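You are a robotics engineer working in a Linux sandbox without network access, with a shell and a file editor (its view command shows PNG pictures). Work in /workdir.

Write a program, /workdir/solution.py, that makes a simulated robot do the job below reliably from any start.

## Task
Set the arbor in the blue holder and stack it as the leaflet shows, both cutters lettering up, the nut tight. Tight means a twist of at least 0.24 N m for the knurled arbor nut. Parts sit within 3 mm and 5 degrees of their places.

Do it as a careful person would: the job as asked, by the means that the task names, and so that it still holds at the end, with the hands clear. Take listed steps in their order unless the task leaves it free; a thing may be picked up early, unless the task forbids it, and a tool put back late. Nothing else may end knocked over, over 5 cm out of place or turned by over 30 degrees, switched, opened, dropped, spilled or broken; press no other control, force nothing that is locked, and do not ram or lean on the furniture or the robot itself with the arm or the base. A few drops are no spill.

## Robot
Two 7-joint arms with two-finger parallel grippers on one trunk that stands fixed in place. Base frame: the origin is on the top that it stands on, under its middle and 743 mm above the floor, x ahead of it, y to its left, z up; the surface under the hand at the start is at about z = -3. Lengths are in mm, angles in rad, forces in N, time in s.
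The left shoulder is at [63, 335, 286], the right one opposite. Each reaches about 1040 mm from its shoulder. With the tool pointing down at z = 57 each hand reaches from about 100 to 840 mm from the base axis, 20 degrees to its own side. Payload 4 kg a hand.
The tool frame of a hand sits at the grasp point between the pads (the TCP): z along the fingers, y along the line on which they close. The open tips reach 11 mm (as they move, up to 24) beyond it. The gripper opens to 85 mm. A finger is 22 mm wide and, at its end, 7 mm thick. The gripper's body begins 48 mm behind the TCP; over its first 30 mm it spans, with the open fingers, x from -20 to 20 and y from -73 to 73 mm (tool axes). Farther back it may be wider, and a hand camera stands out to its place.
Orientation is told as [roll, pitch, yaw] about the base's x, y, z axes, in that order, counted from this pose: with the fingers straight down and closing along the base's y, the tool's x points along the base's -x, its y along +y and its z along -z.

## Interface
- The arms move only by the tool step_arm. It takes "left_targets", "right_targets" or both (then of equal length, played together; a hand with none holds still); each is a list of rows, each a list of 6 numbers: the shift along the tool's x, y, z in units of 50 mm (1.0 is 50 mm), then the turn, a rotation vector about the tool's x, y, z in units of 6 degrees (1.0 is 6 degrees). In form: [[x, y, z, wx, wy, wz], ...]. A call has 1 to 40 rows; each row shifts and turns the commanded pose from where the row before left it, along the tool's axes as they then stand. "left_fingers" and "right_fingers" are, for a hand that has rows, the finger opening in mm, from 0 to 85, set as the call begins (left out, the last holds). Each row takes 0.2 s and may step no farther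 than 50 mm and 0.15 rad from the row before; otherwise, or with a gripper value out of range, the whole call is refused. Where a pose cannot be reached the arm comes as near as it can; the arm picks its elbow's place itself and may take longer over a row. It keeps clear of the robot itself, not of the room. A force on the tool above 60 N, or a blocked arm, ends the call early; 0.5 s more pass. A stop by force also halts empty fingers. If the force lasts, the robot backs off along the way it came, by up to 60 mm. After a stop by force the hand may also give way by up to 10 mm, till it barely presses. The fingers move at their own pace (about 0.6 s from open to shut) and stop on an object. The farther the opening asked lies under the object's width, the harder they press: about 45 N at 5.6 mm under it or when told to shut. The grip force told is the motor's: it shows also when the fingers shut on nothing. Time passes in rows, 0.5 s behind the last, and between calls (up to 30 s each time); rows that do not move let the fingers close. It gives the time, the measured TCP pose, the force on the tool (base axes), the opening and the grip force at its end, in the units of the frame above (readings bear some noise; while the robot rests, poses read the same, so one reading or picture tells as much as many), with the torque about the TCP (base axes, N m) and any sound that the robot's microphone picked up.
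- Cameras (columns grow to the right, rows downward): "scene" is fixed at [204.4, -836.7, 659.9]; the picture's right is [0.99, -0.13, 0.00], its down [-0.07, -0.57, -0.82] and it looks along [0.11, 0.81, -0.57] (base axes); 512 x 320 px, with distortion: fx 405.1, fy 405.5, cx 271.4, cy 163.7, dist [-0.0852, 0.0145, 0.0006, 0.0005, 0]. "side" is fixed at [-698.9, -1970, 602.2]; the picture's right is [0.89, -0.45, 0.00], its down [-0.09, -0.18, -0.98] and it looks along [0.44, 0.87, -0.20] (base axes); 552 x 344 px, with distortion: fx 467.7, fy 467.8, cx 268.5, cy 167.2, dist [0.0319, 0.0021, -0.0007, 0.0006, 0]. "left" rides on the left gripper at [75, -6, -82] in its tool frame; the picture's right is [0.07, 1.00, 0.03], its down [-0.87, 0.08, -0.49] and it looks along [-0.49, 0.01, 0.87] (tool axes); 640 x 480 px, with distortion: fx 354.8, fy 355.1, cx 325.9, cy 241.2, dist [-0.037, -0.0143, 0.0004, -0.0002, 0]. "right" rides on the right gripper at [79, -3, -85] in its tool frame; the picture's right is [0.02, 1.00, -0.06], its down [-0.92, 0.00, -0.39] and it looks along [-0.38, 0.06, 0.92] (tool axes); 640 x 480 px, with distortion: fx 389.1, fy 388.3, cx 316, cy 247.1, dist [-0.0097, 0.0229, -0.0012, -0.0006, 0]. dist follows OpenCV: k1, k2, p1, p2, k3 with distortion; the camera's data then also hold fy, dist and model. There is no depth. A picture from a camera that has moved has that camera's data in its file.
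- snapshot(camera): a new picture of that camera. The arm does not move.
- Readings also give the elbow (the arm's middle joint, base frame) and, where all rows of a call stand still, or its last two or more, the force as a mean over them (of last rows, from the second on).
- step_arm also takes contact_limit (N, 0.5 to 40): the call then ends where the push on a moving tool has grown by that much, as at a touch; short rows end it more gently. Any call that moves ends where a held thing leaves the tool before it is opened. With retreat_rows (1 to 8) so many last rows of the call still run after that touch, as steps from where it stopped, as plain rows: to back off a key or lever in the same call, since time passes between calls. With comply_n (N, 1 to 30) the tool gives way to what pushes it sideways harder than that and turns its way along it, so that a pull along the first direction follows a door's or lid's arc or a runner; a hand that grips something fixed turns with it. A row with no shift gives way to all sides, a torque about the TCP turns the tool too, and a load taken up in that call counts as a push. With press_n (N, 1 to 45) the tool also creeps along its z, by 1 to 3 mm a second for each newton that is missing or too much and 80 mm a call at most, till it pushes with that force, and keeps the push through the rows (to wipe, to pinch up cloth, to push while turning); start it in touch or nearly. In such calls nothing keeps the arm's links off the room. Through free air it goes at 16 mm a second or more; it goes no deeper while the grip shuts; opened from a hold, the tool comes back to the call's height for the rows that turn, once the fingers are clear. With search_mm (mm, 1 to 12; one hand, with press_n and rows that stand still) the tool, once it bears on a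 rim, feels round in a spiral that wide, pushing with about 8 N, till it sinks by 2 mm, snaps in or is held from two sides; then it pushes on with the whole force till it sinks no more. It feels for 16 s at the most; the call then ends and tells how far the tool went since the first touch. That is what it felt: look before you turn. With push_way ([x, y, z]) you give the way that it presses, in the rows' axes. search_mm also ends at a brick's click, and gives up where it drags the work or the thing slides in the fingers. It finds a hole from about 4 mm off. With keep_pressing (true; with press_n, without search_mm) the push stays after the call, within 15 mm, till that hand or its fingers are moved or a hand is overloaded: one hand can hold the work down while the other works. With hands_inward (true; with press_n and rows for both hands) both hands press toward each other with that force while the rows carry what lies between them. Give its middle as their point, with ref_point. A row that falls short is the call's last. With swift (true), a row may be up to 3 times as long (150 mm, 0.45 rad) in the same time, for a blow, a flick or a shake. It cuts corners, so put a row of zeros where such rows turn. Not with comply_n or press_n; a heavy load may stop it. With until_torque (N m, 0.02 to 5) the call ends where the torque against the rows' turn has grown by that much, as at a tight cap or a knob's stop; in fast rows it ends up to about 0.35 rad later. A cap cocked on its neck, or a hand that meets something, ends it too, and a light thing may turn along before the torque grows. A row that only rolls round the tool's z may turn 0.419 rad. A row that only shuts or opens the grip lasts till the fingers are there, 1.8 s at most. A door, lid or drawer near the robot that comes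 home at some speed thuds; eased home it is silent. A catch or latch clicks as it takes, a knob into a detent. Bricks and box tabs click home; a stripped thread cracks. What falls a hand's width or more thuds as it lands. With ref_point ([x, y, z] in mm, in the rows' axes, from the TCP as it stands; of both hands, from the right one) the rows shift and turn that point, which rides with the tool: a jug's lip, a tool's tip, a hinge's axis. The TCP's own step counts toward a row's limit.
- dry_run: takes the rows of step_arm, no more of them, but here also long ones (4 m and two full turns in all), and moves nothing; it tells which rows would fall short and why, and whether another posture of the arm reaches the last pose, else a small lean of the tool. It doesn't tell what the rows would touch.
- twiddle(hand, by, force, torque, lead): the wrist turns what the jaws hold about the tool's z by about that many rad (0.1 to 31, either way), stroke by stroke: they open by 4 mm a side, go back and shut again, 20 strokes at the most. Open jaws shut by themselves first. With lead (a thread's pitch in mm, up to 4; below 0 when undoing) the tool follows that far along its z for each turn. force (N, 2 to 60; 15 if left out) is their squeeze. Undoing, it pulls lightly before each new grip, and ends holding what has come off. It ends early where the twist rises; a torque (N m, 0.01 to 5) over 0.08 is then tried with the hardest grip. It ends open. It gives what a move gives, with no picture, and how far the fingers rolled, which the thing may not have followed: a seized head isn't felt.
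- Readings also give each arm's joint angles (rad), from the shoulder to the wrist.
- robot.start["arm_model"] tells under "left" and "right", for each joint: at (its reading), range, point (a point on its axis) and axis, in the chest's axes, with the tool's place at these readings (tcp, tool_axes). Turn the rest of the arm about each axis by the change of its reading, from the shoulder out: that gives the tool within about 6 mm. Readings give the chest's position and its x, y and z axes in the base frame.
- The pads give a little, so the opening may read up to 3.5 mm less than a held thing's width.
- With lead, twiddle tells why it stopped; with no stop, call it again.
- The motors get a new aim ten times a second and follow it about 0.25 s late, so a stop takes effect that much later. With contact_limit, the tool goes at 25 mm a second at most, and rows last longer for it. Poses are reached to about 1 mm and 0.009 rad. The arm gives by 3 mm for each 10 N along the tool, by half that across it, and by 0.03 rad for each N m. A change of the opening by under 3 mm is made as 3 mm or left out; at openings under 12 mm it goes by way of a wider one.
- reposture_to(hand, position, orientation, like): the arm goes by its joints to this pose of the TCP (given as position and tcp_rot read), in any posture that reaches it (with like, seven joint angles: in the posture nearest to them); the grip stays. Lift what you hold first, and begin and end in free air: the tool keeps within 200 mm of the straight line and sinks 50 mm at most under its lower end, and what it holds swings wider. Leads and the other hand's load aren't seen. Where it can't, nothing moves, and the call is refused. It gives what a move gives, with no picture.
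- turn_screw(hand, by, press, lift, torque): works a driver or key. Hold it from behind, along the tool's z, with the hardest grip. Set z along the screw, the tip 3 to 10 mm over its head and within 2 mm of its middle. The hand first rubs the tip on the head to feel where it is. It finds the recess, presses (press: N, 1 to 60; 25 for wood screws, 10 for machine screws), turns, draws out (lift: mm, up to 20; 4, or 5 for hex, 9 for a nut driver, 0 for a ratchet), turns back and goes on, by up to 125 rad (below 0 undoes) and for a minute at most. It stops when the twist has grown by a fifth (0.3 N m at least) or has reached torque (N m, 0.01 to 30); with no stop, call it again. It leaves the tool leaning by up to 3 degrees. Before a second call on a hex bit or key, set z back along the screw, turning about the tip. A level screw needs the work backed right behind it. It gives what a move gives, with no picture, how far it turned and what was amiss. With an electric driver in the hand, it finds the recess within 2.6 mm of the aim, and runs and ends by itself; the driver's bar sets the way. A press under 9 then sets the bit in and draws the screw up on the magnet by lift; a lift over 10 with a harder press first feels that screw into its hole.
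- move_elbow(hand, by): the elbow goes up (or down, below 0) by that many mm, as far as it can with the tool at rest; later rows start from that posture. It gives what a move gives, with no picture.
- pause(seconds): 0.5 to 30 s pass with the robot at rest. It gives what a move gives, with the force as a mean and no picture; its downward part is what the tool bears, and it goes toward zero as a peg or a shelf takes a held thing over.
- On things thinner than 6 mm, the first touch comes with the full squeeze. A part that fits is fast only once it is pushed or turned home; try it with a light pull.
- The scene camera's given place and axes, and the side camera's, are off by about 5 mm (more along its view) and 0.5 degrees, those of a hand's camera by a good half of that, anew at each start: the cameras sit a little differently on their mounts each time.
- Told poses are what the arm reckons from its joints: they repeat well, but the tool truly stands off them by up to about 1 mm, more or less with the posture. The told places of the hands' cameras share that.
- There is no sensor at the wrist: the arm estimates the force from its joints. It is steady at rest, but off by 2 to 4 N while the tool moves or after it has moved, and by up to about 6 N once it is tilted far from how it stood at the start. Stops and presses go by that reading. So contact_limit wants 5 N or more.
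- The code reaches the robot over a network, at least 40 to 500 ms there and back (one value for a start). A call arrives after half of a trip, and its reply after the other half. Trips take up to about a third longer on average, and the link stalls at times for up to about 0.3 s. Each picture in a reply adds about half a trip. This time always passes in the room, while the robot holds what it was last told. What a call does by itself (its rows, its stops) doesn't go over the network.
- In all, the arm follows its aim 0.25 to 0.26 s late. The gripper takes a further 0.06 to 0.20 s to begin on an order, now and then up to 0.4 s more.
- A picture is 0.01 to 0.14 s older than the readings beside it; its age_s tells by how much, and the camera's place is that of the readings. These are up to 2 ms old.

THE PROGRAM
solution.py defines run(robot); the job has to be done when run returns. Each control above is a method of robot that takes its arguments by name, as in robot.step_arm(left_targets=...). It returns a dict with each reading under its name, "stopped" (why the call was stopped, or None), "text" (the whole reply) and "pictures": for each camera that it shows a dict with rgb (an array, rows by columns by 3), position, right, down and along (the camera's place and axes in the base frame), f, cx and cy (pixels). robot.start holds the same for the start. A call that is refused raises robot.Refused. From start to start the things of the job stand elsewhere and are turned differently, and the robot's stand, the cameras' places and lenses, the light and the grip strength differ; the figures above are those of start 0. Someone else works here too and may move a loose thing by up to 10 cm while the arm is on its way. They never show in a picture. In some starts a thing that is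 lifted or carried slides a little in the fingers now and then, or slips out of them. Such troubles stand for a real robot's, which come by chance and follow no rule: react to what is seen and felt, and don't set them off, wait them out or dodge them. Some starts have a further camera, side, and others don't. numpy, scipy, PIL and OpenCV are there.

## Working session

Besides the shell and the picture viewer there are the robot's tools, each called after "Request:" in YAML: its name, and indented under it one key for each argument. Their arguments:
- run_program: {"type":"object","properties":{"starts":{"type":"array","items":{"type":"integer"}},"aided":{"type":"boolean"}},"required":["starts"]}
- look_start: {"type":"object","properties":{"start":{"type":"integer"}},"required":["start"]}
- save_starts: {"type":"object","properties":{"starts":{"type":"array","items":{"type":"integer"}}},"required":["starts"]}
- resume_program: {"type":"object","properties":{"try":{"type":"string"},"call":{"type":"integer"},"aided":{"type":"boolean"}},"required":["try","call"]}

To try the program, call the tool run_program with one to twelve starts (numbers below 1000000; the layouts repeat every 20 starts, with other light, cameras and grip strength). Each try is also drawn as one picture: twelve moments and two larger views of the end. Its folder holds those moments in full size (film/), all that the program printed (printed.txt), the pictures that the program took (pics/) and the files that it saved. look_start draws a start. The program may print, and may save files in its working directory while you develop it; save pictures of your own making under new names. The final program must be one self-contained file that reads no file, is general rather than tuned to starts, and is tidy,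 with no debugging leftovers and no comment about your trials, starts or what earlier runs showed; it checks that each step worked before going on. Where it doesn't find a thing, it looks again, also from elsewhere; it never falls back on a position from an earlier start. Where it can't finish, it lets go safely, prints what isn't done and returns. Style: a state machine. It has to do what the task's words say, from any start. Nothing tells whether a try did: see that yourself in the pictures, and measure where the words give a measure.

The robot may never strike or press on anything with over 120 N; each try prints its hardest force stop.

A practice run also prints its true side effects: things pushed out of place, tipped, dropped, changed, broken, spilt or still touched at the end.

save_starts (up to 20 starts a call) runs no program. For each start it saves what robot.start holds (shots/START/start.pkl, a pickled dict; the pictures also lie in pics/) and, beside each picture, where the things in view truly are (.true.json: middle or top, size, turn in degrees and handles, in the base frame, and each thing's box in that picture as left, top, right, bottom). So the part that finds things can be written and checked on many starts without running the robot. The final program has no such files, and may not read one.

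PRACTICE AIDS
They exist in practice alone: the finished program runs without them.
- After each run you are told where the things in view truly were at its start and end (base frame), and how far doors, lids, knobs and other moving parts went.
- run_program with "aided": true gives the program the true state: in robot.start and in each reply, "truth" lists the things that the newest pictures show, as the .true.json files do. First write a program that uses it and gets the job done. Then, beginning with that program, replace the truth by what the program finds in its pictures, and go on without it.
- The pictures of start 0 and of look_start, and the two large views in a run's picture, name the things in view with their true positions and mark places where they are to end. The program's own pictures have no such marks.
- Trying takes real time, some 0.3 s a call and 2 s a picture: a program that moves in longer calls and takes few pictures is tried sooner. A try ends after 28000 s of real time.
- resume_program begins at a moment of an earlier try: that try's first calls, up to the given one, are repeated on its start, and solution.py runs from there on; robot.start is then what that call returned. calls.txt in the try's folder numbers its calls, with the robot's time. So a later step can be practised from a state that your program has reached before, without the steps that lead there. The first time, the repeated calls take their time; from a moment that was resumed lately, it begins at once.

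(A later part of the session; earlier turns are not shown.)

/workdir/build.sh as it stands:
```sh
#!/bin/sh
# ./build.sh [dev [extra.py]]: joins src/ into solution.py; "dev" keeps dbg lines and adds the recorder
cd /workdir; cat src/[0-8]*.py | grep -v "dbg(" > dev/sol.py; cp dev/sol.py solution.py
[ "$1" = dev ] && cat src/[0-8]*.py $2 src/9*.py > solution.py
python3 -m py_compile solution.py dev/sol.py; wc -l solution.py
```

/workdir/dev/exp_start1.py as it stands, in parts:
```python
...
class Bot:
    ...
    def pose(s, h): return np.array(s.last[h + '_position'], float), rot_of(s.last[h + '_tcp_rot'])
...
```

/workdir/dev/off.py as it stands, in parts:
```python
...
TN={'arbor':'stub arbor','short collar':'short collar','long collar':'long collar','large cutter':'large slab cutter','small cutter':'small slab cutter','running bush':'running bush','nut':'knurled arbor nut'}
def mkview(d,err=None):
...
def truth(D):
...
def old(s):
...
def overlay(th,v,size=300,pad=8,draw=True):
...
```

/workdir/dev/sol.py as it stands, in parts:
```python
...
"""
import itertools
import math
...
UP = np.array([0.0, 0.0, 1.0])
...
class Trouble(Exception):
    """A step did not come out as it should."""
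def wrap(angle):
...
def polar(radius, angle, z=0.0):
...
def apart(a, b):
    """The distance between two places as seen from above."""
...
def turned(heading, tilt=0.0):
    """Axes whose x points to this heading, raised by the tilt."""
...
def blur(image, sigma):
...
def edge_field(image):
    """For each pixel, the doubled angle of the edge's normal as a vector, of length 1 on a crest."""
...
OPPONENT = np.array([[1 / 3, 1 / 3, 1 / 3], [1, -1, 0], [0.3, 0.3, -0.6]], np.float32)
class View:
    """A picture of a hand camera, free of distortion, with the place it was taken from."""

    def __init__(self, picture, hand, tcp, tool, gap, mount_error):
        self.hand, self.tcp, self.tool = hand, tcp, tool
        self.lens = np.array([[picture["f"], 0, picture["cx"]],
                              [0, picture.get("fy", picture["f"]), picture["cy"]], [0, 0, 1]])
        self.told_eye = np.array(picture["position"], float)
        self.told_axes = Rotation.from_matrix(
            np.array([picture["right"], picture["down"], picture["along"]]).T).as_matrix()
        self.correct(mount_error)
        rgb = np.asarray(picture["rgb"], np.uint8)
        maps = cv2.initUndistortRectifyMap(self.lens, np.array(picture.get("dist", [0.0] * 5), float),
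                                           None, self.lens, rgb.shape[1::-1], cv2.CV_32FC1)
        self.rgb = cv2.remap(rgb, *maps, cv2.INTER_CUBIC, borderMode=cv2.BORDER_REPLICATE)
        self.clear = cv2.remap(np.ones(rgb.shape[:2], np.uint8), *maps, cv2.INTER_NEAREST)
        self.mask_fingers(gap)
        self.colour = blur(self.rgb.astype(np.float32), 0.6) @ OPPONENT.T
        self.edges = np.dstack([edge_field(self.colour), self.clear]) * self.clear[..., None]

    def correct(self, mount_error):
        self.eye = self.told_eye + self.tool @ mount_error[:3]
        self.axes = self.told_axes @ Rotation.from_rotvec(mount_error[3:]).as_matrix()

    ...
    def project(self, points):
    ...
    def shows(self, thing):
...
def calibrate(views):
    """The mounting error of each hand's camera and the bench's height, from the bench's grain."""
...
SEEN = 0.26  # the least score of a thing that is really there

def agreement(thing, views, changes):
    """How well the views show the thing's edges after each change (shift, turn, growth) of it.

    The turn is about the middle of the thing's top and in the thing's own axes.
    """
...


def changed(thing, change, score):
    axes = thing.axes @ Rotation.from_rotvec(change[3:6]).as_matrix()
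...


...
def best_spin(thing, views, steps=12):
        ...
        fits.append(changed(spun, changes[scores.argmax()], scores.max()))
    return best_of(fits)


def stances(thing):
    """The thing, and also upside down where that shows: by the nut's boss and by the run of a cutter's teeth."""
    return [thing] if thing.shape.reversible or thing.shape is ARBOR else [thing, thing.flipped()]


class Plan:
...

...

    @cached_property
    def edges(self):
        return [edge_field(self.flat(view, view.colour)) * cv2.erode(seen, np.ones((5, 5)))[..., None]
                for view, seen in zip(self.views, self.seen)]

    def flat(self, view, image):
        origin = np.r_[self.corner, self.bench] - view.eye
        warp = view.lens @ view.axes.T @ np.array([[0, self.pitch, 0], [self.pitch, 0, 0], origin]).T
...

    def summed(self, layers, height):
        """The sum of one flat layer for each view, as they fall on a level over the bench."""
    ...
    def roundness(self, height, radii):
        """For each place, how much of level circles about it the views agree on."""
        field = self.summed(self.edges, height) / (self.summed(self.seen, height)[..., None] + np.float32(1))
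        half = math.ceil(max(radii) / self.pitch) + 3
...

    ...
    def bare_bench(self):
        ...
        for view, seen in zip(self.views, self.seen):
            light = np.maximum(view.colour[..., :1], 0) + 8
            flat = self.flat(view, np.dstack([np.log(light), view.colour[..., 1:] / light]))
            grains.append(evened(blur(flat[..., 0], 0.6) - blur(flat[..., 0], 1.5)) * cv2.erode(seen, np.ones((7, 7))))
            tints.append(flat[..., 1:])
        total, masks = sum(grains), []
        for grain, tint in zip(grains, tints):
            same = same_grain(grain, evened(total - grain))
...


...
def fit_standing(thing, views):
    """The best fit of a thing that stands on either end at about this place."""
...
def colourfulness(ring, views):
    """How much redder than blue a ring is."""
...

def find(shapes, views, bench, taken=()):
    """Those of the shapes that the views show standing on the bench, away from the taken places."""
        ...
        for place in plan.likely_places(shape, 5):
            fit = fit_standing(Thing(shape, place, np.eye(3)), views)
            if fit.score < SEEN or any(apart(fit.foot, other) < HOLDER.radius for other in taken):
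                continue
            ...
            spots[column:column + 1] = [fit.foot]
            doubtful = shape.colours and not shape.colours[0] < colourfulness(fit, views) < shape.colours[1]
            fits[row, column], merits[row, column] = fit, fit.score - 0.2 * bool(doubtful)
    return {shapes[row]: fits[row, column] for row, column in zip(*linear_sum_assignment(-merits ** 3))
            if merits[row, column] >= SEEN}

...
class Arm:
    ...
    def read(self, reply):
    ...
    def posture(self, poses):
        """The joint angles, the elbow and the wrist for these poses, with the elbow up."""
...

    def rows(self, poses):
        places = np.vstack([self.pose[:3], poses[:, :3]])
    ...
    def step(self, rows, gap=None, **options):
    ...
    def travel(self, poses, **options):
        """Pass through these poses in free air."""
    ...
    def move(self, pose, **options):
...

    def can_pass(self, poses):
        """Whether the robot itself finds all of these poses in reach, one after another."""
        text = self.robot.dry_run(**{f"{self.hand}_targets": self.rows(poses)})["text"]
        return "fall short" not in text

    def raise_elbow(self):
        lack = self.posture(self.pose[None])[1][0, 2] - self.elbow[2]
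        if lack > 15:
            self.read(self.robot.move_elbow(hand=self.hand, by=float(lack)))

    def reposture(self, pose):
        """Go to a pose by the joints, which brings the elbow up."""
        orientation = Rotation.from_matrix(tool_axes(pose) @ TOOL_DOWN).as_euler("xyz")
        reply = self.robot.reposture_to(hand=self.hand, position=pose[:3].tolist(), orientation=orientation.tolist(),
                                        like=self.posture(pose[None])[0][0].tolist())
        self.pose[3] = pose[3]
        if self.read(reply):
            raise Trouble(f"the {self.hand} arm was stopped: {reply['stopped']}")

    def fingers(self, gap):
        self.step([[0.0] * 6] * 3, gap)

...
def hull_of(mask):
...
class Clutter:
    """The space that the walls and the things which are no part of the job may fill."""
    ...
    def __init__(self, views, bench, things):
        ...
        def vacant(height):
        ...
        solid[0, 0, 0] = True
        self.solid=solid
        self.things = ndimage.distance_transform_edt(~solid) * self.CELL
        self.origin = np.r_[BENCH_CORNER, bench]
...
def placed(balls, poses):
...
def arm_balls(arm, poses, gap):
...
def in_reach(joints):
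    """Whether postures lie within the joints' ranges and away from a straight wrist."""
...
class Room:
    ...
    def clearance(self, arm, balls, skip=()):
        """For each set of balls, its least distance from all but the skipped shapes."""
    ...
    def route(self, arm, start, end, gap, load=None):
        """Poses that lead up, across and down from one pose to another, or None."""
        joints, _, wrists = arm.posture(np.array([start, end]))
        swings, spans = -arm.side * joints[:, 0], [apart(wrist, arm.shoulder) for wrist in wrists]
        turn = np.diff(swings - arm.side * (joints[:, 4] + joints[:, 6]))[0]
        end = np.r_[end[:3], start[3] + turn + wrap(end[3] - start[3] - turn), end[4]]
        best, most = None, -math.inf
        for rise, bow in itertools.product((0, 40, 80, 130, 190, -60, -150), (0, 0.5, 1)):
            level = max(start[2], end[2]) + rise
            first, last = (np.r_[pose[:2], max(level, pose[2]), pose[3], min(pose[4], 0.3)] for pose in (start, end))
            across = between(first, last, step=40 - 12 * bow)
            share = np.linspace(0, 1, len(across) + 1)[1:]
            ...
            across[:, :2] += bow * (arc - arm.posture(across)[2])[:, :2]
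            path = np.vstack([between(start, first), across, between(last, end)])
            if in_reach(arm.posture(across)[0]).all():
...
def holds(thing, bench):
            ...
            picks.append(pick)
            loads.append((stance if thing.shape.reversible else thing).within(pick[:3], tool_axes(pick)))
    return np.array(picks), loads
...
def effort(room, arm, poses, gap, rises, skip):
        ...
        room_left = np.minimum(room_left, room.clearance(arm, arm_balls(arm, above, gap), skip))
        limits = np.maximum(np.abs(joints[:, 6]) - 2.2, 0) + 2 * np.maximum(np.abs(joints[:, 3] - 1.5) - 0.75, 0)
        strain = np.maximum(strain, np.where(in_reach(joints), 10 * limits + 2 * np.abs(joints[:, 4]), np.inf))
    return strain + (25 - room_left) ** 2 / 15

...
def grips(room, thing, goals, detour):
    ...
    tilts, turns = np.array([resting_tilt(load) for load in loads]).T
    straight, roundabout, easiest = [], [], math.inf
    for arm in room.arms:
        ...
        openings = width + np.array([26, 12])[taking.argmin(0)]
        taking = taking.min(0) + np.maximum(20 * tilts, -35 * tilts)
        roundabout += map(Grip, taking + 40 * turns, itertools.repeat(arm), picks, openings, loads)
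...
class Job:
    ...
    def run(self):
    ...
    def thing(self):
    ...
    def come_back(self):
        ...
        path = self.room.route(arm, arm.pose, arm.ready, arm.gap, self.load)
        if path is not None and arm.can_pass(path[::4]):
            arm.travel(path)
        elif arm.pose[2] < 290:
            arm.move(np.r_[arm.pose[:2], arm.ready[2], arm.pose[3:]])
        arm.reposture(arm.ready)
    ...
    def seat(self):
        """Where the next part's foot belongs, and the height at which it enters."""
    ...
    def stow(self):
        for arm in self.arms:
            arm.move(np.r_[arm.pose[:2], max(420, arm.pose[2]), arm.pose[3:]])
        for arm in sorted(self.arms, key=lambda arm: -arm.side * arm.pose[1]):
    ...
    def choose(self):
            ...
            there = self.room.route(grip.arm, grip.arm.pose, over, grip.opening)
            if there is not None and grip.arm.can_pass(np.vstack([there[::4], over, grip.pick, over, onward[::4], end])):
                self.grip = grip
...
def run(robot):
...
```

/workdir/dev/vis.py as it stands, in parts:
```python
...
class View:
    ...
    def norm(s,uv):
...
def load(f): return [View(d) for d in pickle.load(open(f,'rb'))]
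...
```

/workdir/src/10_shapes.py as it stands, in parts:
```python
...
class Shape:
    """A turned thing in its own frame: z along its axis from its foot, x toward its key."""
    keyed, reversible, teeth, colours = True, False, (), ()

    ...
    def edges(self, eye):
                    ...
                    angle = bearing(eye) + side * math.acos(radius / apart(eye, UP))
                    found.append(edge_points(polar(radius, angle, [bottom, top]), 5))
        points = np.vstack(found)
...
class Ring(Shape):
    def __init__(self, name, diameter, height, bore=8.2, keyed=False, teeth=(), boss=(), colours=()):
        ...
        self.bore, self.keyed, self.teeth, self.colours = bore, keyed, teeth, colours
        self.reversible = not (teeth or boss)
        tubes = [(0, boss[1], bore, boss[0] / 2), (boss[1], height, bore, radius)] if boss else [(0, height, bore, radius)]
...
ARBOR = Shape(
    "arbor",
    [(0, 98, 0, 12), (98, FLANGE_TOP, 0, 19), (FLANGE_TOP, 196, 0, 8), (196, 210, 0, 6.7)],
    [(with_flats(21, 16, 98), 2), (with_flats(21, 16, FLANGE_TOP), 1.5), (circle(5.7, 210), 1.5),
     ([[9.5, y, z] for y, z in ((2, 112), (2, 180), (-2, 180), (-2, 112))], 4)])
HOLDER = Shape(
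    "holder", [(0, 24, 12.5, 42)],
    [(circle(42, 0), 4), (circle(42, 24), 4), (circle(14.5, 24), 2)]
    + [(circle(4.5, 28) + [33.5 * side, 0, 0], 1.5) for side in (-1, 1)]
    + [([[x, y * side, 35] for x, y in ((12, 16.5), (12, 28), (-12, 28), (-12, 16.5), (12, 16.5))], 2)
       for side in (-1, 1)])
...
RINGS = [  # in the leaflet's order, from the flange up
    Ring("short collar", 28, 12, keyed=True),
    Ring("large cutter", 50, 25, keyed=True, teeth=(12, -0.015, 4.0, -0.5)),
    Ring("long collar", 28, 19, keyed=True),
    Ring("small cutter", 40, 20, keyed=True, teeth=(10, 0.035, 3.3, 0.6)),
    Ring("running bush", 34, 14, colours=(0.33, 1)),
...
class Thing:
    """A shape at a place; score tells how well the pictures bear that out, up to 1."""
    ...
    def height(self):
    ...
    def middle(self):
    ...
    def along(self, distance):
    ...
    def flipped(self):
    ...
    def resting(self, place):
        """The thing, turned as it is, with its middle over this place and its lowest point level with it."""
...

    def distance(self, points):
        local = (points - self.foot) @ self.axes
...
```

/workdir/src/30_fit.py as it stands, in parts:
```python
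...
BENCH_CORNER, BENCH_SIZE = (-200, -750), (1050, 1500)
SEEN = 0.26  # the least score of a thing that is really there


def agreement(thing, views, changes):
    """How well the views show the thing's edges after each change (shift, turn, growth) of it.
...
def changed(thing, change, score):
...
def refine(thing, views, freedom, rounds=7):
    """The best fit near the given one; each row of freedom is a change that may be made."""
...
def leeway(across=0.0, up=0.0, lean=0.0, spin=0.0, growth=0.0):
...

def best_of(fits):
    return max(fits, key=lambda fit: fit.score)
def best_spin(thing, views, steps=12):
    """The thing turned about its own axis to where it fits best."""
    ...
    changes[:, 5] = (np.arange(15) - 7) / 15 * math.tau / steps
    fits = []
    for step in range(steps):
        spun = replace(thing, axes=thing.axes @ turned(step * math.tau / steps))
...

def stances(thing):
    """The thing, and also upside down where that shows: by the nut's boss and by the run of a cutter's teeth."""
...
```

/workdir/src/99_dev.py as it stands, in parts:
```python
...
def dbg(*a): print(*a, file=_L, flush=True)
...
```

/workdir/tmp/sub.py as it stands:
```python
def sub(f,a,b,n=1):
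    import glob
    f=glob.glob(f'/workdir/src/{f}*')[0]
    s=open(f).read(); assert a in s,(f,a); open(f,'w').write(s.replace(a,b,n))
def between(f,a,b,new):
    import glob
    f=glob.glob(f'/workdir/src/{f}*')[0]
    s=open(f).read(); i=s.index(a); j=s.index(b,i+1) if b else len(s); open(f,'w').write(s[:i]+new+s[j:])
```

```bash
cd /workdir && PYTHONPATH=tmp python3 - <<'E'
from sub import *
sub('10','''    keyed, reversible, teeth, colours = True, False, (), ()''','''    keyed, faces_differ, teeth, colours = True, False, (), ()''')
sub('10','''        self.reversible = not (teeth or boss)''','''        self.faces_differ = bool(teeth or boss)''')
sub('30','''    return [thing] if thing.shape.reversible or thing.shape is ARBOR else [thing, thing.flipped()]''','''    return [thing, thing.flipped()] if thing.shape.faces_differ else [thing]''')
sub('60','(stance if thing.shape.reversible else thing)','(thing if thing.shape.faces_differ else stance)')
sub('60','''    straight, roundabout,''','''    leaning = sum(np.maximum(10 * tilt, -17 * tilt) for tilt in (picks[:, 4], tilts))
    straight, roundabout,''')
sub('60','np.maximum(20 * tilts, -35 * tilts)','leaning')
sub('60','''        limits = np.maximum(np.abs(joints[:, 6]) - 2.2, 0) + 2 * np.maximum(np.abs(joints[:, 3] - 1.5) - 0.75, 0)
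        strain = np.maximum(strain, np.where(in_reach(joints), 10 * limits + 2 * np.abs(joints[:, 4]), np.inf))
''','''        _, _, _, bend, roll, _, twist = np.abs(joints.T)
        limits = np.interp(bend, [0.3, 0.7, 1.1, 2.2, 2.5], [20, 4, 0, 0, 6]) + 2 * roll + 10 * np.maximum(twist - 2.2, 0)
        strain = np.maximum(strain, np.where(in_reach(joints), limits, np.inf))
''')
between('50','        for rise, bow in','        return best','''        caps = (0.3, math.inf) if max(start[4], end[4]) > 0.4 else (math.inf,)
        for rise, bow, cap in itertools.product((0, 40, 80, 130, 190, -60, -150), (0, 0.5, 1), caps):
            level = max(start[2], end[2]) + rise
            first, last = (np.r_[pose[:2], max(level, pose[2]), pose[3], min(pose[4], cap)] for pose in (start, end))
            across = between(first, last, step=40 - 12 * bow)
            share = np.linspace(0, 1, len(across) + 1)[1:]
            arc = arm.shoulder + polar(np.interp(share, [0, 1], spans), np.interp(share, [0, 1], swings))
            across[:, :2] += bow * (arc - arm.posture(across)[2])[:, :2]
            path = np.vstack([between(start, first), across, between(last, end)])
            if in_reach(arm.posture(path[1:])[0]).all():
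                balls = arm_balls(arm, across, gap)
                if load:
                    balls = np.concatenate([balls, placed(load.balls(), across)], 1)
                room = min(self.clearance(arm, balls, [load and load.shape]).min(), 20) - abs(rise) / 50 - bow
                if room > most:
                    best, most = path, room
''')
between('50','        joints, _, wrists =','        end = np.r_','''        joints = arm.posture(np.array([start, end]))[0]
        turn = -arm.side * np.diff(joints[:, 0] + joints[:, 4] + joints[:, 6])[0]
''')
between('50','            across = between(first','            path = np','''            across = arm.sweep(first, last, bow)
''')
sub('40','''    def rows(self''','''    def sweep(self, start, end, bow):
        """Poses from one to another; with bow 0 in a straight line, with 1 the wrist circles the shoulder."""
        joints, _, wrists = self.posture(np.array([start, end]))
        swings, spans = -self.side * joints[:, 0], [apart(wrist, self.shoulder) for wrist in wrists]
        poses = between(start, end, step=40 - 12 * bow, turn=0.13 - 0.04 * bow)
        share = np.linspace(0, 1, len(poses) + 1)[1:]
        arc = self.shoulder + polar(np.interp(share, [0, 1], spans), np.interp(share, [0, 1], swings))
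        poses[:, :2] += bow * (arc - self.posture(poses)[2])[:, :2]
        return np.vstack([between(a, b, step=45, turn=0.14) for a, b in zip([start, *poses], poses)])

    def rows(self''')
between('40','    def can_pass','    def raise_elbow','''    def can_pass(self, poses):
        """Whether the robot itself finds a path in reach; it is shown the path's corners."""
        corners = np.abs(np.diff(np.vstack([self.pose, poses, poses[-1]]), 2, axis=0)) @ [1, 1, 1, 300, 300]
        corners[::5] += 20
        rows = self.rows(poses[np.sort(np.argsort(-corners)[:40])])
        try:
            text = self.robot.dry_run(**{f"{self.hand}_targets": rows})["text"]
        except self.robot.Refused:
            return False
        dbg('dry', text[:300])
        return "fall short" not in text

    def withdraw(self):
        """Raise the hand well over the bench, drawing it in where the arm would be too short."""
        out = (self.posture(self.pose[None])[2][0] - self.shoulder)[:2]
        place = self.pose[:2] - out * max(0, 1 - 480 / np.linalg.norm(out))
        self.step(self.rows(between(self.pose, np.r_[place, max(420, self.pose[2]), self.pose[3:]])))
        if self.pose[2] < 290:
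            raise Trouble(f"the {self.hand} hand does not come up")

''')
sub('80','''            arm.move(np.r_[arm.pose[:2], max(420, arm.pose[2]), arm.pose[3:]])''','''            arm.withdraw()''')
sub('80','''arm.can_pass(path[::4]):
            arm.travel(path)
        elif arm.pose[2] < 290:
            arm.move(np.r_[arm.pose[:2], arm.ready[2], arm.pose[3:]])''','''arm.can_pass(path):
            arm.travel(path)
        else:
            arm.withdraw()''')
sub('80','np.vstack([there[::4], over, grip.pick, over, onward[::4], end])','np.vstack([there, grip.pick, onward])')
sub('20','''        self.colour = blur(self.rgb.astype(np.float32), 0.6) @ OPPONENT.T
        self.edges = np.dstack([edge_field(self.colour), self.clear]) * self.clear[..., None]
''','''        self.edges = np.dstack([edge_field(self.colour()), self.clear]) * self.clear[..., None]

    def colour(self):
        """Brightness, red against green, and yellow against blue."""
        return cv2.transform(blur(self.rgb.astype(np.float32), 0.6), OPPONENT)
''')
between('30','    @cached_property','    def flat','''    @cached_property
    def edges(self):
        """The edges of each flat view, in thousandths."""
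        return [np.int16(edge_field(self.flat(view, view.colour())) * 1000) * cv2.erode(seen, np.ones((5, 5)))[..., None]
                for view, seen in zip(self.views, self.seen)]

''')
sub('30','''/ (self.summed(self.seen, height)[..., None] + np.float32(1))''','''/ ((self.summed(self.seen, height)[..., None] + 1) * np.float32(1000))''')
sub('30','''            light = np.maximum(view.colour[..., :1], 0) + 8
            flat = self.flat(view, np.dstack([np.log(light), view.colour[..., 1:] / light]))''','''            colour = view.colour()
            light = np.maximum(colour[..., :1], 0) + 8
            flat = self.flat(view, np.dstack([np.log(light), colour[..., 1:] / light]))''')
E
./build.sh dev
cat > tmp/t1.py <<'E'
import sys,resource; sys.path.insert(0,'dev')
from off import *
cv2.setNumThreads(1)
t=time.time()
def st(n):
    global t; print(n,round(time.time()-t,1),resource.getrusage(0).ru_maxrss//1024);t=time.time()
D=pickle.load(open('data/r25.pkl','rb'))[:20];st('load')
V=[mkview(d) for d in D];st('views')
z,E=calibrate(V);st('cal')
F=find([ARBOR]+RINGS+[HOLDER],V,z);st('find')
print([(f.shape.name,f.upright,round(f.score,2)) for f in F.values()])
Clutter(V,z,F.values());st('clutter')
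import cProfile,pstats
cProfile.run('find([ARBOR]+RINGS+[HOLDER],V,z)','/tmp/prof');pstats.Stats('/tmp/prof').sort_stats('cumtime').print_stats(14)
E
export OMP_NUM_THREADS=1 OPENBLAS_NUM_THREADS=1; python3 tmp/t1.py | cut -c1-200 | grep -v "^$"
```

```text
1342 solution.py
load 0.0 120
views 0.6 224
cal 8.2 336
find 13.7 374
[('arbor', np.True_, 0.55), ('short collar', np.True_, 0.55), ('large cutter', np.True_, 0.5), ('long collar', np.True_, 0.58), ('small cutter', np.True_, 0.41), ('running bush', np.True_, 0.54), ('nu
clutter 3.0 483
Mon Jan  4 09:31:22 2027    /tmp/prof
         8343586 function calls (8304194 primitive calls) in 15.425 seconds
   Ordered by: cumulative time
   List reduced from 250 to 14 due to restriction <14>
   ncalls  tottime  percall  cumtime  percall filename:lineno(function)
        1    0.000    0.000   15.424   15.424 {built-in method builtins.exec}
        1    0.003    0.003   15.424   15.424 <string>:1(<module>)
        1    0.001    0.001   15.422   15.422 /workdir/dev/sol.py:520(find)
       40    0.000    0.000   12.558    0.314 /workdir/dev/sol.py:507(fit_standing)
39691/409    0.007    0.000   12.558    0.031 {built-in method builtins.max}
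   150/40    0.000    0.000   12.558    0.314 /workdir/dev/sol.py:400(best_of)
       95    0.001    0.000   12.558    0.132 /workdir/dev/sol.py:509(<genexpr>)
     1540    1.782    0.001   12.374    0.008 /workdir/dev/sol.py:351(agreement)
      110    0.011    0.000    8.952    0.081 /workdir/dev/sol.py:404(best_spin)
    14682    2.490    0.000    6.693    0.000 /workdir/dev/sol.py:105(edges)
       55    0.020    0.000    3.603    0.066 /workdir/dev/sol.py:381(refine)
        8    0.003    0.000    2.757    0.345 /workdir/dev/sol.py:464(likely_places)
    60564    2.582    0.000    2.658    0.000 /workdir/dev/sol.py:285(project)
        9    0.029    0.003    2.614    0.290 /workdir/dev/sol.py:453(roundness)
```

```bash
cd /workdir && PYTHONPATH=tmp python3 - <<'E'
from sub import *
sub('30','tints.append(flat[..., 1:])','tints.append(np.float16(flat[..., 1:]))')
sub('30','for grain, tint in zip(grains, tints):','for grain, tint in zip(grains, map(np.float32, tints)):')
E
./build.sh dev; cat >> dev/off.py <<'E'
def surveys(name):
    """groups of 20 survey shots"""
    D=[d for d in pickle.load(open(f'/workdir/data/r{name}.pkl','rb')) if d['tag'].startswith('survey')]
    import re
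    z=float(re.search(r'CAL (\S+)',open(f'/workdir/data/r{name}.log').read()).group(1))
    return [D[i:i+20] for i in range(0,len(D),20)],z
SH={s.name:s for s in [ARBOR]+RINGS}
E
cat > tmp/t2.py <<'E'
import sys; sys.path.insert(0,'dev')
from off import *
o=[];L=[]
for n in sys.argv[1:]:
    S,z=surveys(n)
    for k,D in enumerate(S):
        if k==0: continue
        T=truth(D);V=[mkview(d) for d in D];F=find([ARBOR]+RINGS+[HOLDER],V,z)
        print(n,k,round(z))
        for nm,sh in SH.items():
            t=T.get(TN[nm]);f=F.get(sh)
            ok=t and f and apart(t['centre'],f.middle)<3 and abs(t['tilt']-(0 if f.upright else 180))<5
            if not ok or t['tilt']>5: print('   ',nm,t and (t['centre'],t['tilt']),f and (f.middle.round(),f.upright,round(f.score,2)),flush=True)
E
export OMP_NUM_THREADS=1 OPENBLAS_NUM_THREADS=1; python3 tmp/t2.py b29 b32 b35 21 > tmp/o1 & python3 tmp/t2.py b36 b39 a25 > tmp/o2; wait; cat tmp/o1 tmp/o2
```

```text
1342 solution.py
b29 1 -8
    arbor ([130.0, -91.0, 8.0], 88) None
    large cutter ([174.0, -375.0, 4.0], 180) (array([ 174., -376.,    4.]), np.False_, 0.5)
    small cutter ([294.0, 136.0, 2.0], 180) (array([294., 135.,   2.]), np.False_, 0.44)
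    nut ([229.0, -188.0, 0.0], 180) (array([ 229., -189.,    0.]), np.False_, 0.57)
b32 1 -4
    arbor None None
    short collar None None
    large cutter None None
    long collar None (array([318., 555.,   6.]), np.True_, 0.31)
    small cutter None (array([ 201., -226.,    6.]), np.True_, 0.41)
    running bush None (array([ 382., -111.,    3.]), np.True_, 0.56)
    nut None (array([593., 289.,   5.]), np.False_, 0.52)
b35 1 -1
    arbor ([108.0, 1.0, 58.0], 61) None
    short collar ([532.0, -57.0, 12.0], 90) None
    long collar ([380.0, 148.0, 8.0], 180) (array([381., 148.,   9.]), np.True_, 0.51)
    small cutter ([148.0, 208.0, 9.0], 180) (array([149., 208.,   9.]), np.False_, 0.45)
    nut ([214.0, 165.0, 7.0], 180) (array([215., 165.,   8.]), np.False_, 0.52)
21 1 -2
    arbor ([288.0, 41.0, 30.0], 0) None
    short collar ([288.0, 40.0, 41.0], 0) None
    large cutter ([288.0, 41.0, 60.0], 0) None
    long collar ([229.0, 46.0, 11.0], 90) None
21 2 -2
    arbor ([288.0, 41.0, 30.0], 0) None
    short collar ([288.0, 40.0, 41.0], 0) None
    large cutter ([288.0, 41.0, 60.0], 0) None
    long collar ([229.0, 46.0, 11.0], 90) None
21 3 -2
    arbor ([288.0, 41.0, 30.0], 0) None
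    short collar ([288.0, 40.0, 41.0], 0) None
    large cutter ([288.0, 41.0, 60.0], 0) None
    long collar ([229.0, 46.0, 11.0], 90) None
b36 1 -8
    arbor ([291.0, 33.0, 35.0], 0) None
    short collar ([-3534.0, 2852.0, -742.0], 0) None
    large cutter ([305.0, 300.0, 17.0], 90) None
    long collar ([434.0, 158.0, 1.0], 180) (array([434., 157.,   2.]), np.True_, 0.49)
    nut ([584.0, 64.0, 7.0], 50) (array([581.,  66.,   1.]), np.True_, 0.34)
b39 1 -1
    arbor None None
    short collar None (array([ 146., -141.,    5.]), np.True_, 0.55)
    large cutter None (array([428.,   1.,  11.]), np.True_, 0.53)
    long collar None None
    small cutter None (array([  64., -135.,    9.]), np.False_, 0.42)
    running bush None (array([ 347., -180.,    6.]), np.True_, 0.56)
    nut None (array([145.,   4.,   7.]), np.True_, 0.63)
a25 1 -1
    arbor None (array([283., 186., 104.]), np.True_, 0.53)
    short collar None None
    large cutter None (array([409., -40.,  11.]), np.True_, 0.48)
    long collar None (array([424.,  12.,   8.]), np.True_, 0.48)
    small cutter None (array([473., 101.,   9.]), np.True_, 0.41)
    running bush None None
    nut None None
a25 2 -1
    arbor None (array([282., 186., 104.]), np.True_, 0.54)
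    short collar None None
    large cutter None (array([409., -40.,  11.]), np.True_, 0.49)
    long collar None (array([424.,  12.,   8.]), np.True_, 0.49)
    small cutter None None
    running bush None None
    nut None (array([ 507., -122.,    7.]), np.False_, 0.52)
```

```bash
cd /workdir && PYTHONPATH=tmp python3 - <<'E'
from sub import *
sub('00','import itertools','import copy\nimport itertools')
sub('20','''    def correct(self''','''    def softened(self):
        """The view with its edges spread out, for fits that start from a rough guess."""
        soft = copy.copy(self)
        soft.edges = blur(self.edges, 1.5)
        return soft

    def correct(self''')
sub('30','''really there
''','''really there
SURE = 0.40  # a score that ends the search for a better fit
''')
sub('30','''def best_of(''','''def best_change(thing, views, changes):
    scores = agreement(thing, views, changes)
    return changed(thing, changes[scores.argmax()], scores.max())


def best_shift(thing, views, shifts):
    return best_change(thing, views, np.pad(shifts, ((0, 0), (0, 4))))


def best_of(''')
between('30','    fits = []\n    for step','def stances','''    return best_of(best_change(replace(thing, axes=thing.axes @ turned(step * math.tau / steps)), views, changes)
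                   for step in range(steps))


''')
open('/workdir/src/30_fit.py','a').write('''

def fit_fallen(guess, views, soft_views):
    """The best fit, in any posture, near a rough guess."""
    swing = 3 / max(guess.radius, guess.height / 2)
    fits = []
    for fit in [guess, guess.flipped()] if guess.shape is ARBOR else stances(guess):
        fit = best_shift(fit, soft_views, np.outer(np.linspace(-0.5, 0.5, 71) * fit.height, fit.axes[:, 2]))
        fit = best_spin(refine(fit, soft_views, leeway(across=2.5, up=2, lean=swing)), views)
        fits.append(refine(fit, views, leeway(across=0.7, up=0.7, lean=swing / 4, spin=0.04), rounds=5))
    return best_of(fits)


def rummage(shape, views, places):
    """The best fits of a shape that lies or leans at one of these places, tried patch by patch in their order."""
    soft_views = [view.softened() for view in views]
    leans = {1.54: 60, 1.3: 60, 1.05: 48} if shape is ARBOR else {1.57: 25, 1.05: 12, 0.5: 8}  # and how many headings
    postures = [turned(heading, lean) for lean, count in leans.items() for heading in np.arange(count) * math.tau / count]
    patches, fits = {}, []
    for place in places:
        patches.setdefault((place[0] // 60, place[1] // 60), []).append(place)
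    for patch in map(np.array, patches.values()):
        centre = patch.mean(0)
        guesses = [Thing(shape, centre, axes).resting(centre) for axes in postures]
        nearest = sorted((view for view in soft_views if view.shows(guesses[0])),
                         key=lambda view: np.linalg.norm(view.eye - centre))[:5]
        if len(nearest) >= 2:
            guess = best_of(best_shift(guess, nearest, patch - centre) for guess in guesses)
            fits += [fit_fallen(guess, views, soft_views)] if guess.score > 0.12 else []
            if VERB: print('     ', centre.round(), len(patch), len(nearest), round(guess.score, 2), fits and round(fits[-1].score, 2)); dbg(0)
        if fits and fits[-1].score > SURE:
            break
    return fits
''')
sub('50','''        self.solid=solid
''','''        depth = ndimage.distance_transform_edt(~vacant(12)) * self.CELL
        self.hiding = ndimage.binary_dilation(hull_of(top), iterations=4) & (self.CELL < depth) & (depth < 45)
''')
sub('50','''    def distance(self, points):''','''    def hiding_places(self, near):
        """Places where something unknown is, or the edge of it, the nearest first."""
        cells = np.argwhere(np.kron(self.hiding, np.ones((2, 2))))
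        places = self.origin + np.pad(cells, ((0, 0), (0, 1))) * self.CELL / 2
        return places[np.argsort(np.linalg.norm(places - near, axis=1))]

    def distance(self, points):''')
E
sed -i 's/; dbg(0)$//' src/30_fit.py; ./build.sh dev
cat > tmp/t3.py <<'E'
import sys; sys.path.insert(0,'dev')
from off import *
import os
cv2.setNumThreads(1)
sol.VERB=int(os.environ.get('V',0))
o=[]
for a in sys.argv[2:]:
    n,k,names=a.split(':');S,z=surveys(n);D=S[int(k)]
    T=truth(D);T0=truth(S[0]);V=[mkview(d) for d in D]
    fn=f'data/F{n}_{k}.pkl'
    if not os.path.exists(fn): pickle.dump([(f.shape.name,f.foot,f.axes,f.score) for f in find([ARBOR]+RINGS+[HOLDER],V,z).values()],open(fn,'wb'))
    F=[Thing({**SH,'holder':HOLDER}[q[0]],q[1],q[2],1,q[3]) for q in pickle.load(open(fn,'rb')) if q[3]>.36]
    C=Clutter(V,z,F)
    for i in names:
        sh=([ARBOR]+RINGS)[int(i)];t0=T0.get(TN[sh.name]);t=time.time()
        P=C.hiding_places(np.array(t0['centre'] if t0 else [300,0,0]))
        P=P[np.min([f.distance(P+5*UP) for f in F],0)>3]
        fits=rummage(sh,V,P)
        f=best_of(fits);tt=T.get(TN[sh.name])
        print(n,sh.name,len(P),f'{time.time()-t:.0f}s',f.middle.round(),round(math.degrees(math.acos(f.axes[2,2]))),np.sort([x.score for x in fits])[::-1][:3],len(fits),tt and (tt['centre'],tt['tilt']),flush=True)
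        vs=sorted([v for v in V if v.shows(f)],key=lambda v:np.linalg.norm(v.eye-f.foot))
        o.append(np.vstack([overlay(f,v,200) for v in (vs[0],vs[min(2,len(vs)-1)])]))
cv2.imwrite(sys.argv[1],np.hstack(o))
E
export OMP_NUM_THREADS=1 OPENBLAS_NUM_THREADS=1; python3 tmp/t3.py tmp/ma.png b29:1:0 b32:1:012 b35:1:01 21:1:3 > tmp/o1 2>&1 & python3 tmp/t3.py tmp/mb.png b36:1:26 b39:1:0 a25:1:156 a25:2:14 > tmp/o2 2>&1; wait; cat tmp/o1 tmp/o2
```

```text
1395 solution.py
b29 arbor 23960 11s [130. -91.   8.] 87 [0.42 0.22] 2 ([130.0, -91.0, 8.0], 88)
b32 arbor 24588 7s [236. -49.  12.] 87 [0.47 0.2 ] 2 None
b32 short collar 24588 4s [ 128. -134.   10.] 88 [0.41 0.38 0.37] 7 None
b32 large cutter 24588 59s [819. 303.  25.] 135 [0.44 0.39 0.32] 41 None
b35 arbor 26741 275s [784. 476.  69.] 63 [0.32 0.31 0.28] 36 ([108.0, 1.0, 58.0], 61)
b35 short collar 26741 4s [533. -56.  13.] 91 [0.43 0.39 0.37] 7 ([532.0, -57.0, 12.0], 90)
21 long collar 25864 28s [-179. -214.    9.] 58 [0.45 0.37 0.34] 47 ([229.0, 46.0, 11.0], 90)
b36 large cutter 19435 32s [346. 712.  22.] 122 [0.48 0.39 0.39] 22 ([305.0, 300.0, 17.0], 90)
b36 nut 19435 29s [585.  63.   7.] 50 [0.54 0.28 0.27] 24 ([584.0, 64.0, 7.0], 50)
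b39 arbor 25078 3s [287. 358.  14.] 88 [0.49] 1 None
a25 short collar 21396 1s [ 446. -154.   16.] 90 [0.43] 1 None
a25 running bush 21396 4s [442. 216.  14.] 90 [0.43 0.31 0.29] 8 None
a25 nut 21396 22s [ 448. -152.   15.] 89 [0.49 0.37 0.32] 16 None
a25 short collar 21174 0s [300. -30.  12.] 91 [0.45] 1 None
a25 small cutter 21174 68s [538. 738.  21.] 52 [0.61 0.39 0.38] 59 None
```

```bash
cd /workdir && python3 -c "
import cv2,numpy as np
a,b=cv2.imread('tmp/ma.png'),cv2.imread('tmp/mb.png');a=np.pad(a,((0,0),(0,b.shape[1]-a.shape[1]),(0,0)));cv2.imwrite('tmp/m1.png',cv2.resize(np.vstack([a,b]),None,fx=.85,fy=.85,interpolation=cv2.INTER_AREA))"
```

```text
(no output)
```

View /workdir/tmp/m1.png

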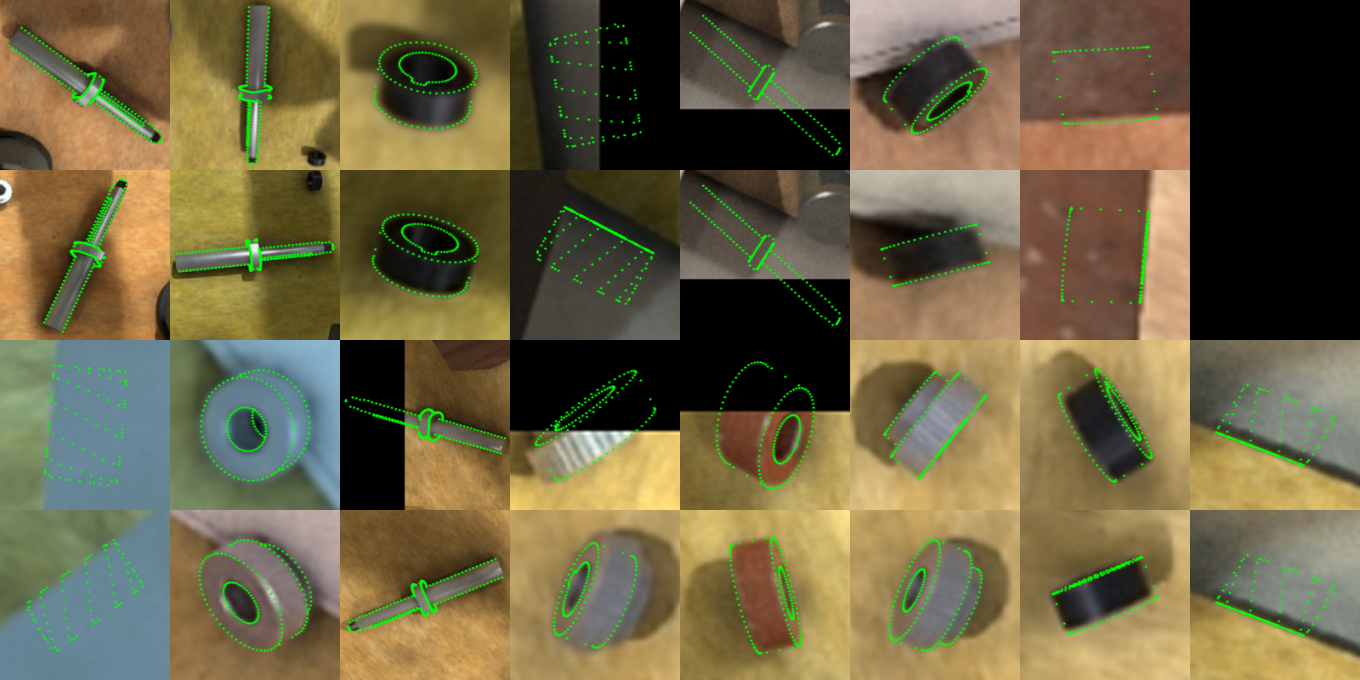

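```bash
cd /workdir && PYTHONPATH=tmp python3 - <<'E'
from sub import *
between('30','def agreement','def changed','''def outlines(thing, views, changes):
    """For each view that shows the thing: a weight, the doubled angle of the normal, and what the
    picture says of it (-1 to 1), for each edge point after each change (shift, turn, growth).

    The turn is about the middle of the thing's top and in the thing's own axes.
    """
    maps = thing.axes @ Rotation.from_rotvec(changes[:, 3:6]).as_matrix()
    maps = maps.transpose(0, 2, 1) * (thing.scale * (1 + changes[:, 6, None, None]))
    tops = (thing.along(thing.height) + changes[:, :3])[:, None]
    for view in (view for view in views if view.shows(thing)):
        edges = thing.shape.edges((view.eye - thing.foot) @ thing.axes / thing.scale)
        points = tops + (edges[:, :3] - UP * thing.shape.height) @ maps
        pixels = view.project(points)
        ways = (view.project(points + edges[:, 3:] @ maps) - pixels).view(np.complex64)[..., 0]
        lengths = np.abs(ways) + 1e-6
        normals = -(ways / lengths) ** 2
        field = cv2.remap(view.edges, pixels, None, cv2.INTER_LINEAR)
        weights = field[..., 2] * lengths * np.float32(300 / np.linalg.norm(view.eye - thing.foot))
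        yield weights, normals, field[..., 0] * normals.real + field[..., 1] * normals.imag


def agreement(thing, views, changes):
    """How well the views show the thing's edges after each change of it."""
    total, count = np.zeros(len(changes)), np.ones(len(changes))
    for weights, _, support in outlines(thing, views, changes):
        total += (weights * support).sum(1)
        count += weights.sum(1)
    return total / count


def certainty(thing, views):
    """As agreement, but of the edges in the worst direction, so that a straight line cannot pass for a ring."""
    total, count = 0.0, 50.0
    for weights, normals, support in outlines(thing, views, np.zeros((1, 7))):
        facing = weights * (1 + (normals * np.exp(1j * np.arange(6)[:, None] * math.tau / 6)).real) ** 2
        total += weights.sum() * ((facing * support).sum(1) / (facing.sum(1) + 1)).min()
        count += weights.sum()
    return total / count


''')
sub('10','[bottom, top]), 5))','[bottom, top]), 2 + self.height / 70))')
sub('50','ndimage.binary_dilation(hull_of(top), iterations=4) &','hull_of(top) &')
sub('30','if fits and fits[-1].score > SURE:','if fits and certainty(fits[-1], views) > SURE:')
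E
./build.sh dev
python3 - <<'E'
s=open('/workdir/tmp/t3.py').read()
s=s.replace("f=best_of(fits);","fits=[replace(x,score=certainty(x,V)+x.score*1j) for x in fits];fits.sort(key=lambda x:-x.score.real);f=fits[0];")
s=s.replace("np.sort([x.score for x in fits])[::-1][:3]","np.array([x.score for x in fits if x is f or apart(x.middle,f.middle)>12][:3])")
open('/workdir/tmp/t3.py','w').write(s)
E
export OMP_NUM_THREADS=1 OPENBLAS_NUM_THREADS=1; python3 tmp/t3.py tmp/ma.png b32:1:12 b35:1:1 21:1:3 b29:1:0 > tmp/o1 2>&1 & python3 tmp/t3.py tmp/mb.png b36:1:26 a25:1:156 a25:2:14 > tmp/o2 2>&1; wait; cat tmp/o1 tmp/o2
```

```text
1412 solution.py
b32 short collar 19980 60s [ 128. -134.   10.] 89 [0.35+0.46j 0.2 +0.31j 0.14+0.32j] 119 None
b32 large cutter 19980 95s [470.  94.  21.] 89 [0.35+0.42j 0.12+0.28j 0.12+0.21j] 66 None
b35 short collar 21137 53s [533. -56.  14.] 92 [0.25+0.43j 0.22+0.35j 0.09+0.33j] 99 ([532.0, -57.0, 12.0], 90)
21 long collar 20196 53s [229.  45.  11.] 89 [0.35+0.48j 0.15+0.27j 0.1 +0.35j] 103 ([229.0, 46.0, 11.0], 90)
b29 arbor 17612 227s [130. -92.   9.] 87 [0.35+0.49j 0.14+0.27j 0.13+0.23j] 22 ([130.0, -91.0, 8.0], 88)
b36 large cutter 15791 72s [306. 300.  17.] 91 [0.36+0.45j 0.09+0.23j 0.09+0.17j] 44 ([305.0, 300.0, 17.0], 90)
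b36 nut 15791 26s [585.  63.   7.] 50 [0.43+0.55j 0.19+0.28j 0.03+0.25j] 23 ([584.0, 64.0, 7.0], 50)
a25 short collar 16944 53s [542. -93.  11.] 89 [0.38+0.52j 0.16+0.42j 0.1 +0.38j] 108 None
a25 running bush 16944 55s [442. 216.  14.] 91 [0.4 +0.49j 0.26+0.41j 0.21+0.29j] 103 None
a25 nut 16944 88s [443. 218.  14.] 87 [0.34+0.42j 0.33+0.53j 0.19+0.31j] 90 None
a25 short collar 16582 51s [299. -30.  13.] 91 [0.38+0.49j 0.14+0.39j 0.13+0.2j ] 99 None
a25 small cutter 16582 67s [ 210. -152.   19.] 92 [0.31+0.38j 0.14+0.21j 0.13+0.24j] 55 None
```

```bash
cd /workdir && PYTHONPATH=tmp python3 - <<'E'
from sub import *
sub('20','''        soft.edges = blur(self.edges, 1.5)''','''        soft.edges, soft.stride = blur(self.edges, 1.5), 3''')
sub('20','''it was taken from."""
''','''it was taken from."""
    stride = 1  # of a thing's edge points, every so-manyth is looked up
''')
sub('30','@ thing.axes / thing.scale)\n','@ thing.axes / thing.scale)[::view.stride]\n')
between('30','def certainty','def changed','')
sub('30','''def find(''','''def rated(thing, views):
    """The thing with a stricter score. Half of it comes from the edges in the worst direction,
    so that a straight line cannot pass for a ring, and a wrong colour lowers it."""
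    total, count = 0.0, 50.0
    for weights, normals, support in outlines(thing, views, np.zeros((1, 7))):
        facing = weights * (1 + (normals * np.exp(1j * np.arange(6)[:, None] * math.tau / 6)).real) ** 2
        worst = ((facing * support).sum(1) / (facing.sum(1) + 1)).min()
        total += (weights * (support + worst)).sum() / 2
        count += weights.sum()
    colours = thing.shape.colours
    doubtful = colours and total > 0 and not colours[0] < colourfulness(thing, views) < colours[1]
    return replace(thing, score=total / count * (0.6 if doubtful else 1))


def find(''')
between('30','            fit = fit_standing(Thing','            if fit.score < SEEN','''            fit = rated(fit_standing(Thing(shape, place, np.eye(3)), views), views)
''')
between('30','            doubtful = shape.colours and','    return {shapes','''            fits[row, column], merits[row, column] = fit, fit.score
''')
between('30','            fits += [fit_fallen','    return fits','''            if guess.score > 0.12:
                fits.append(rated(fit_fallen(guess, views, soft_views), views))
        if fits and fits[-1].score > SURE:
            break
''')
sub('30','''def fit_fallen(''','''def fit_on_axis(shape, views, seat, top):
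    """The best fit of a shape that stands on its seat, or has caught on the way down to it from this height."""
    fits = [best_spin(stance, views, steps=12 if shape.keyed else 1) for rise in np.arange(0, top - seat[2] + 1, 3)
            for stance in stances(Thing(shape, seat + rise * UP, np.eye(3)))]
    return rated(best_spin(refine(best_of(fits), views, leeway(across=0.8, up=1, spin=0.03)), views), views)


def fit_fallen(''')
E
./build.sh dev
cat > tmp/t4.py <<'E'
import sys; sys.path.insert(0,'dev')
from off import *
cv2.setNumThreads(1)
sol.SEEN=0.12
for s in range(int(sys.argv[1]),21,2):
    V,T,z=old(s);F=find([ARBOR]+RINGS+[HOLDER],V,z);o=[]
    for sh in [ARBOR]+RINGS+[HOLDER]:
        f=F.get(sh);t=T.get(TN.get(sh.name))
        if not f:o.append('MISS');continue
        e=''
        if t and apart(t['centre'],f.foot)>2.5:e+=f"!d{apart(t['centre'],f.foot):.0f}"
        if t and sh.keyed and abs(wrap(f.yaw-math.radians(t['yaw'])))>.08:e+=f"!y{math.degrees(wrap(f.yaw-math.radians(t['yaw']))):.0f}"
        if not f.upright:e+='!flip'
        if sh.faces_differ: e+=f"/{rated(best_spin(f.flipped(),V),V).score:.2f}"
        if sh.colours:e+=f"c{colourfulness(f,V):.2f}"
        o.append(f'{f.score:.2f}{e}')
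    print(s,*o,flush=True)
E
export OMP_NUM_THREADS=1 OPENBLAS_NUM_THREADS=1; time (python3 tmp/t4.py 1 & python3 tmp/t4.py 2; wait)
```

```text
1423 solution.py
1 0.54 0.43 0.50/0.28 0.53 0.49/0.32 0.52c0.70 0.62/0.35c0.08 0.54
2 0.55 0.49 0.53/0.31 0.45 0.43/0.32 0.46c0.66 0.59/0.35c0.05 0.49
3 0.46 0.47 0.49/0.31 0.48 0.43/0.29 0.51c0.45 0.54/0.30c0.00 0.47
4 0.47 0.49 0.53/0.32 0.51 0.49/0.36 0.48c0.51 0.62/0.37c0.18 0.53
5 0.51 0.51 0.52/0.31 0.50 0.44/0.32 0.48c0.51 0.60/0.36c0.00 0.48
6 0.49 0.45!y-7 0.48/0.33 0.40 0.43/0.31 0.53c0.47 0.66/0.42c0.07 0.51
7 0.54 0.49 0.49/0.29 0.50 0.46/0.32 0.53c0.50 0.58/0.31c0.05 0.53
8 0.51 0.45 0.49/0.29 0.41 0.48/0.33 0.48c0.50 0.55/0.32c0.04 0.50
9 0.55 0.51 0.51/0.29 0.49!y-68 0.50/0.36 0.53c0.69 0.58/0.30c0.08 0.52
10 0.52!y-180 0.49 0.50/0.27 0.53 0.40/0.30 0.47c0.66 0.54/0.32c0.10 0.52
11 0.51 0.45 0.51/0.31 0.37 0.38/0.29 0.45c0.62 0.66/0.38c0.11 0.55
12 0.43 0.44 0.38/0.23 0.41 0.38/0.25 0.37c0.58 0.54/0.31c0.09 0.45
13 0.46 0.45 0.47/0.27 0.45 0.40/0.29 0.44c0.62 0.59/0.34c0.07 0.48
14 0.51 0.54 0.52/0.32 0.40!y-116 0.44/0.31 0.51c0.65 0.66/0.42c0.09 0.51
15 0.53 0.42 0.48/0.26 0.42 0.41/0.30 0.48c0.61 0.58/0.34c0.17 0.49
16 0.46 0.47 0.43/0.27 0.50 0.44/0.35 0.50c0.64 0.56/0.34c0.04 0.51
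17 0.45 0.46 0.43/0.24 0.46!y21 0.52/0.33 0.45c0.64 0.62/0.39c-0.04 0.49
18 0.56 0.50 0.51/0.32 0.49 0.48/0.36 0.61c0.59 0.60/0.34c0.14 0.51
19 0.48 0.51 0.47/0.30 0.43 0.49/0.36 0.53c0.56 0.63/0.40c-0.03 0.51
20 0.43 0.45 0.40/0.24 0.46 0.44/0.31 0.44c0.50 0.49/0.27c0.03 0.49
real	2m51.571s
user	5m35.135s
sys	0m2.145s
```

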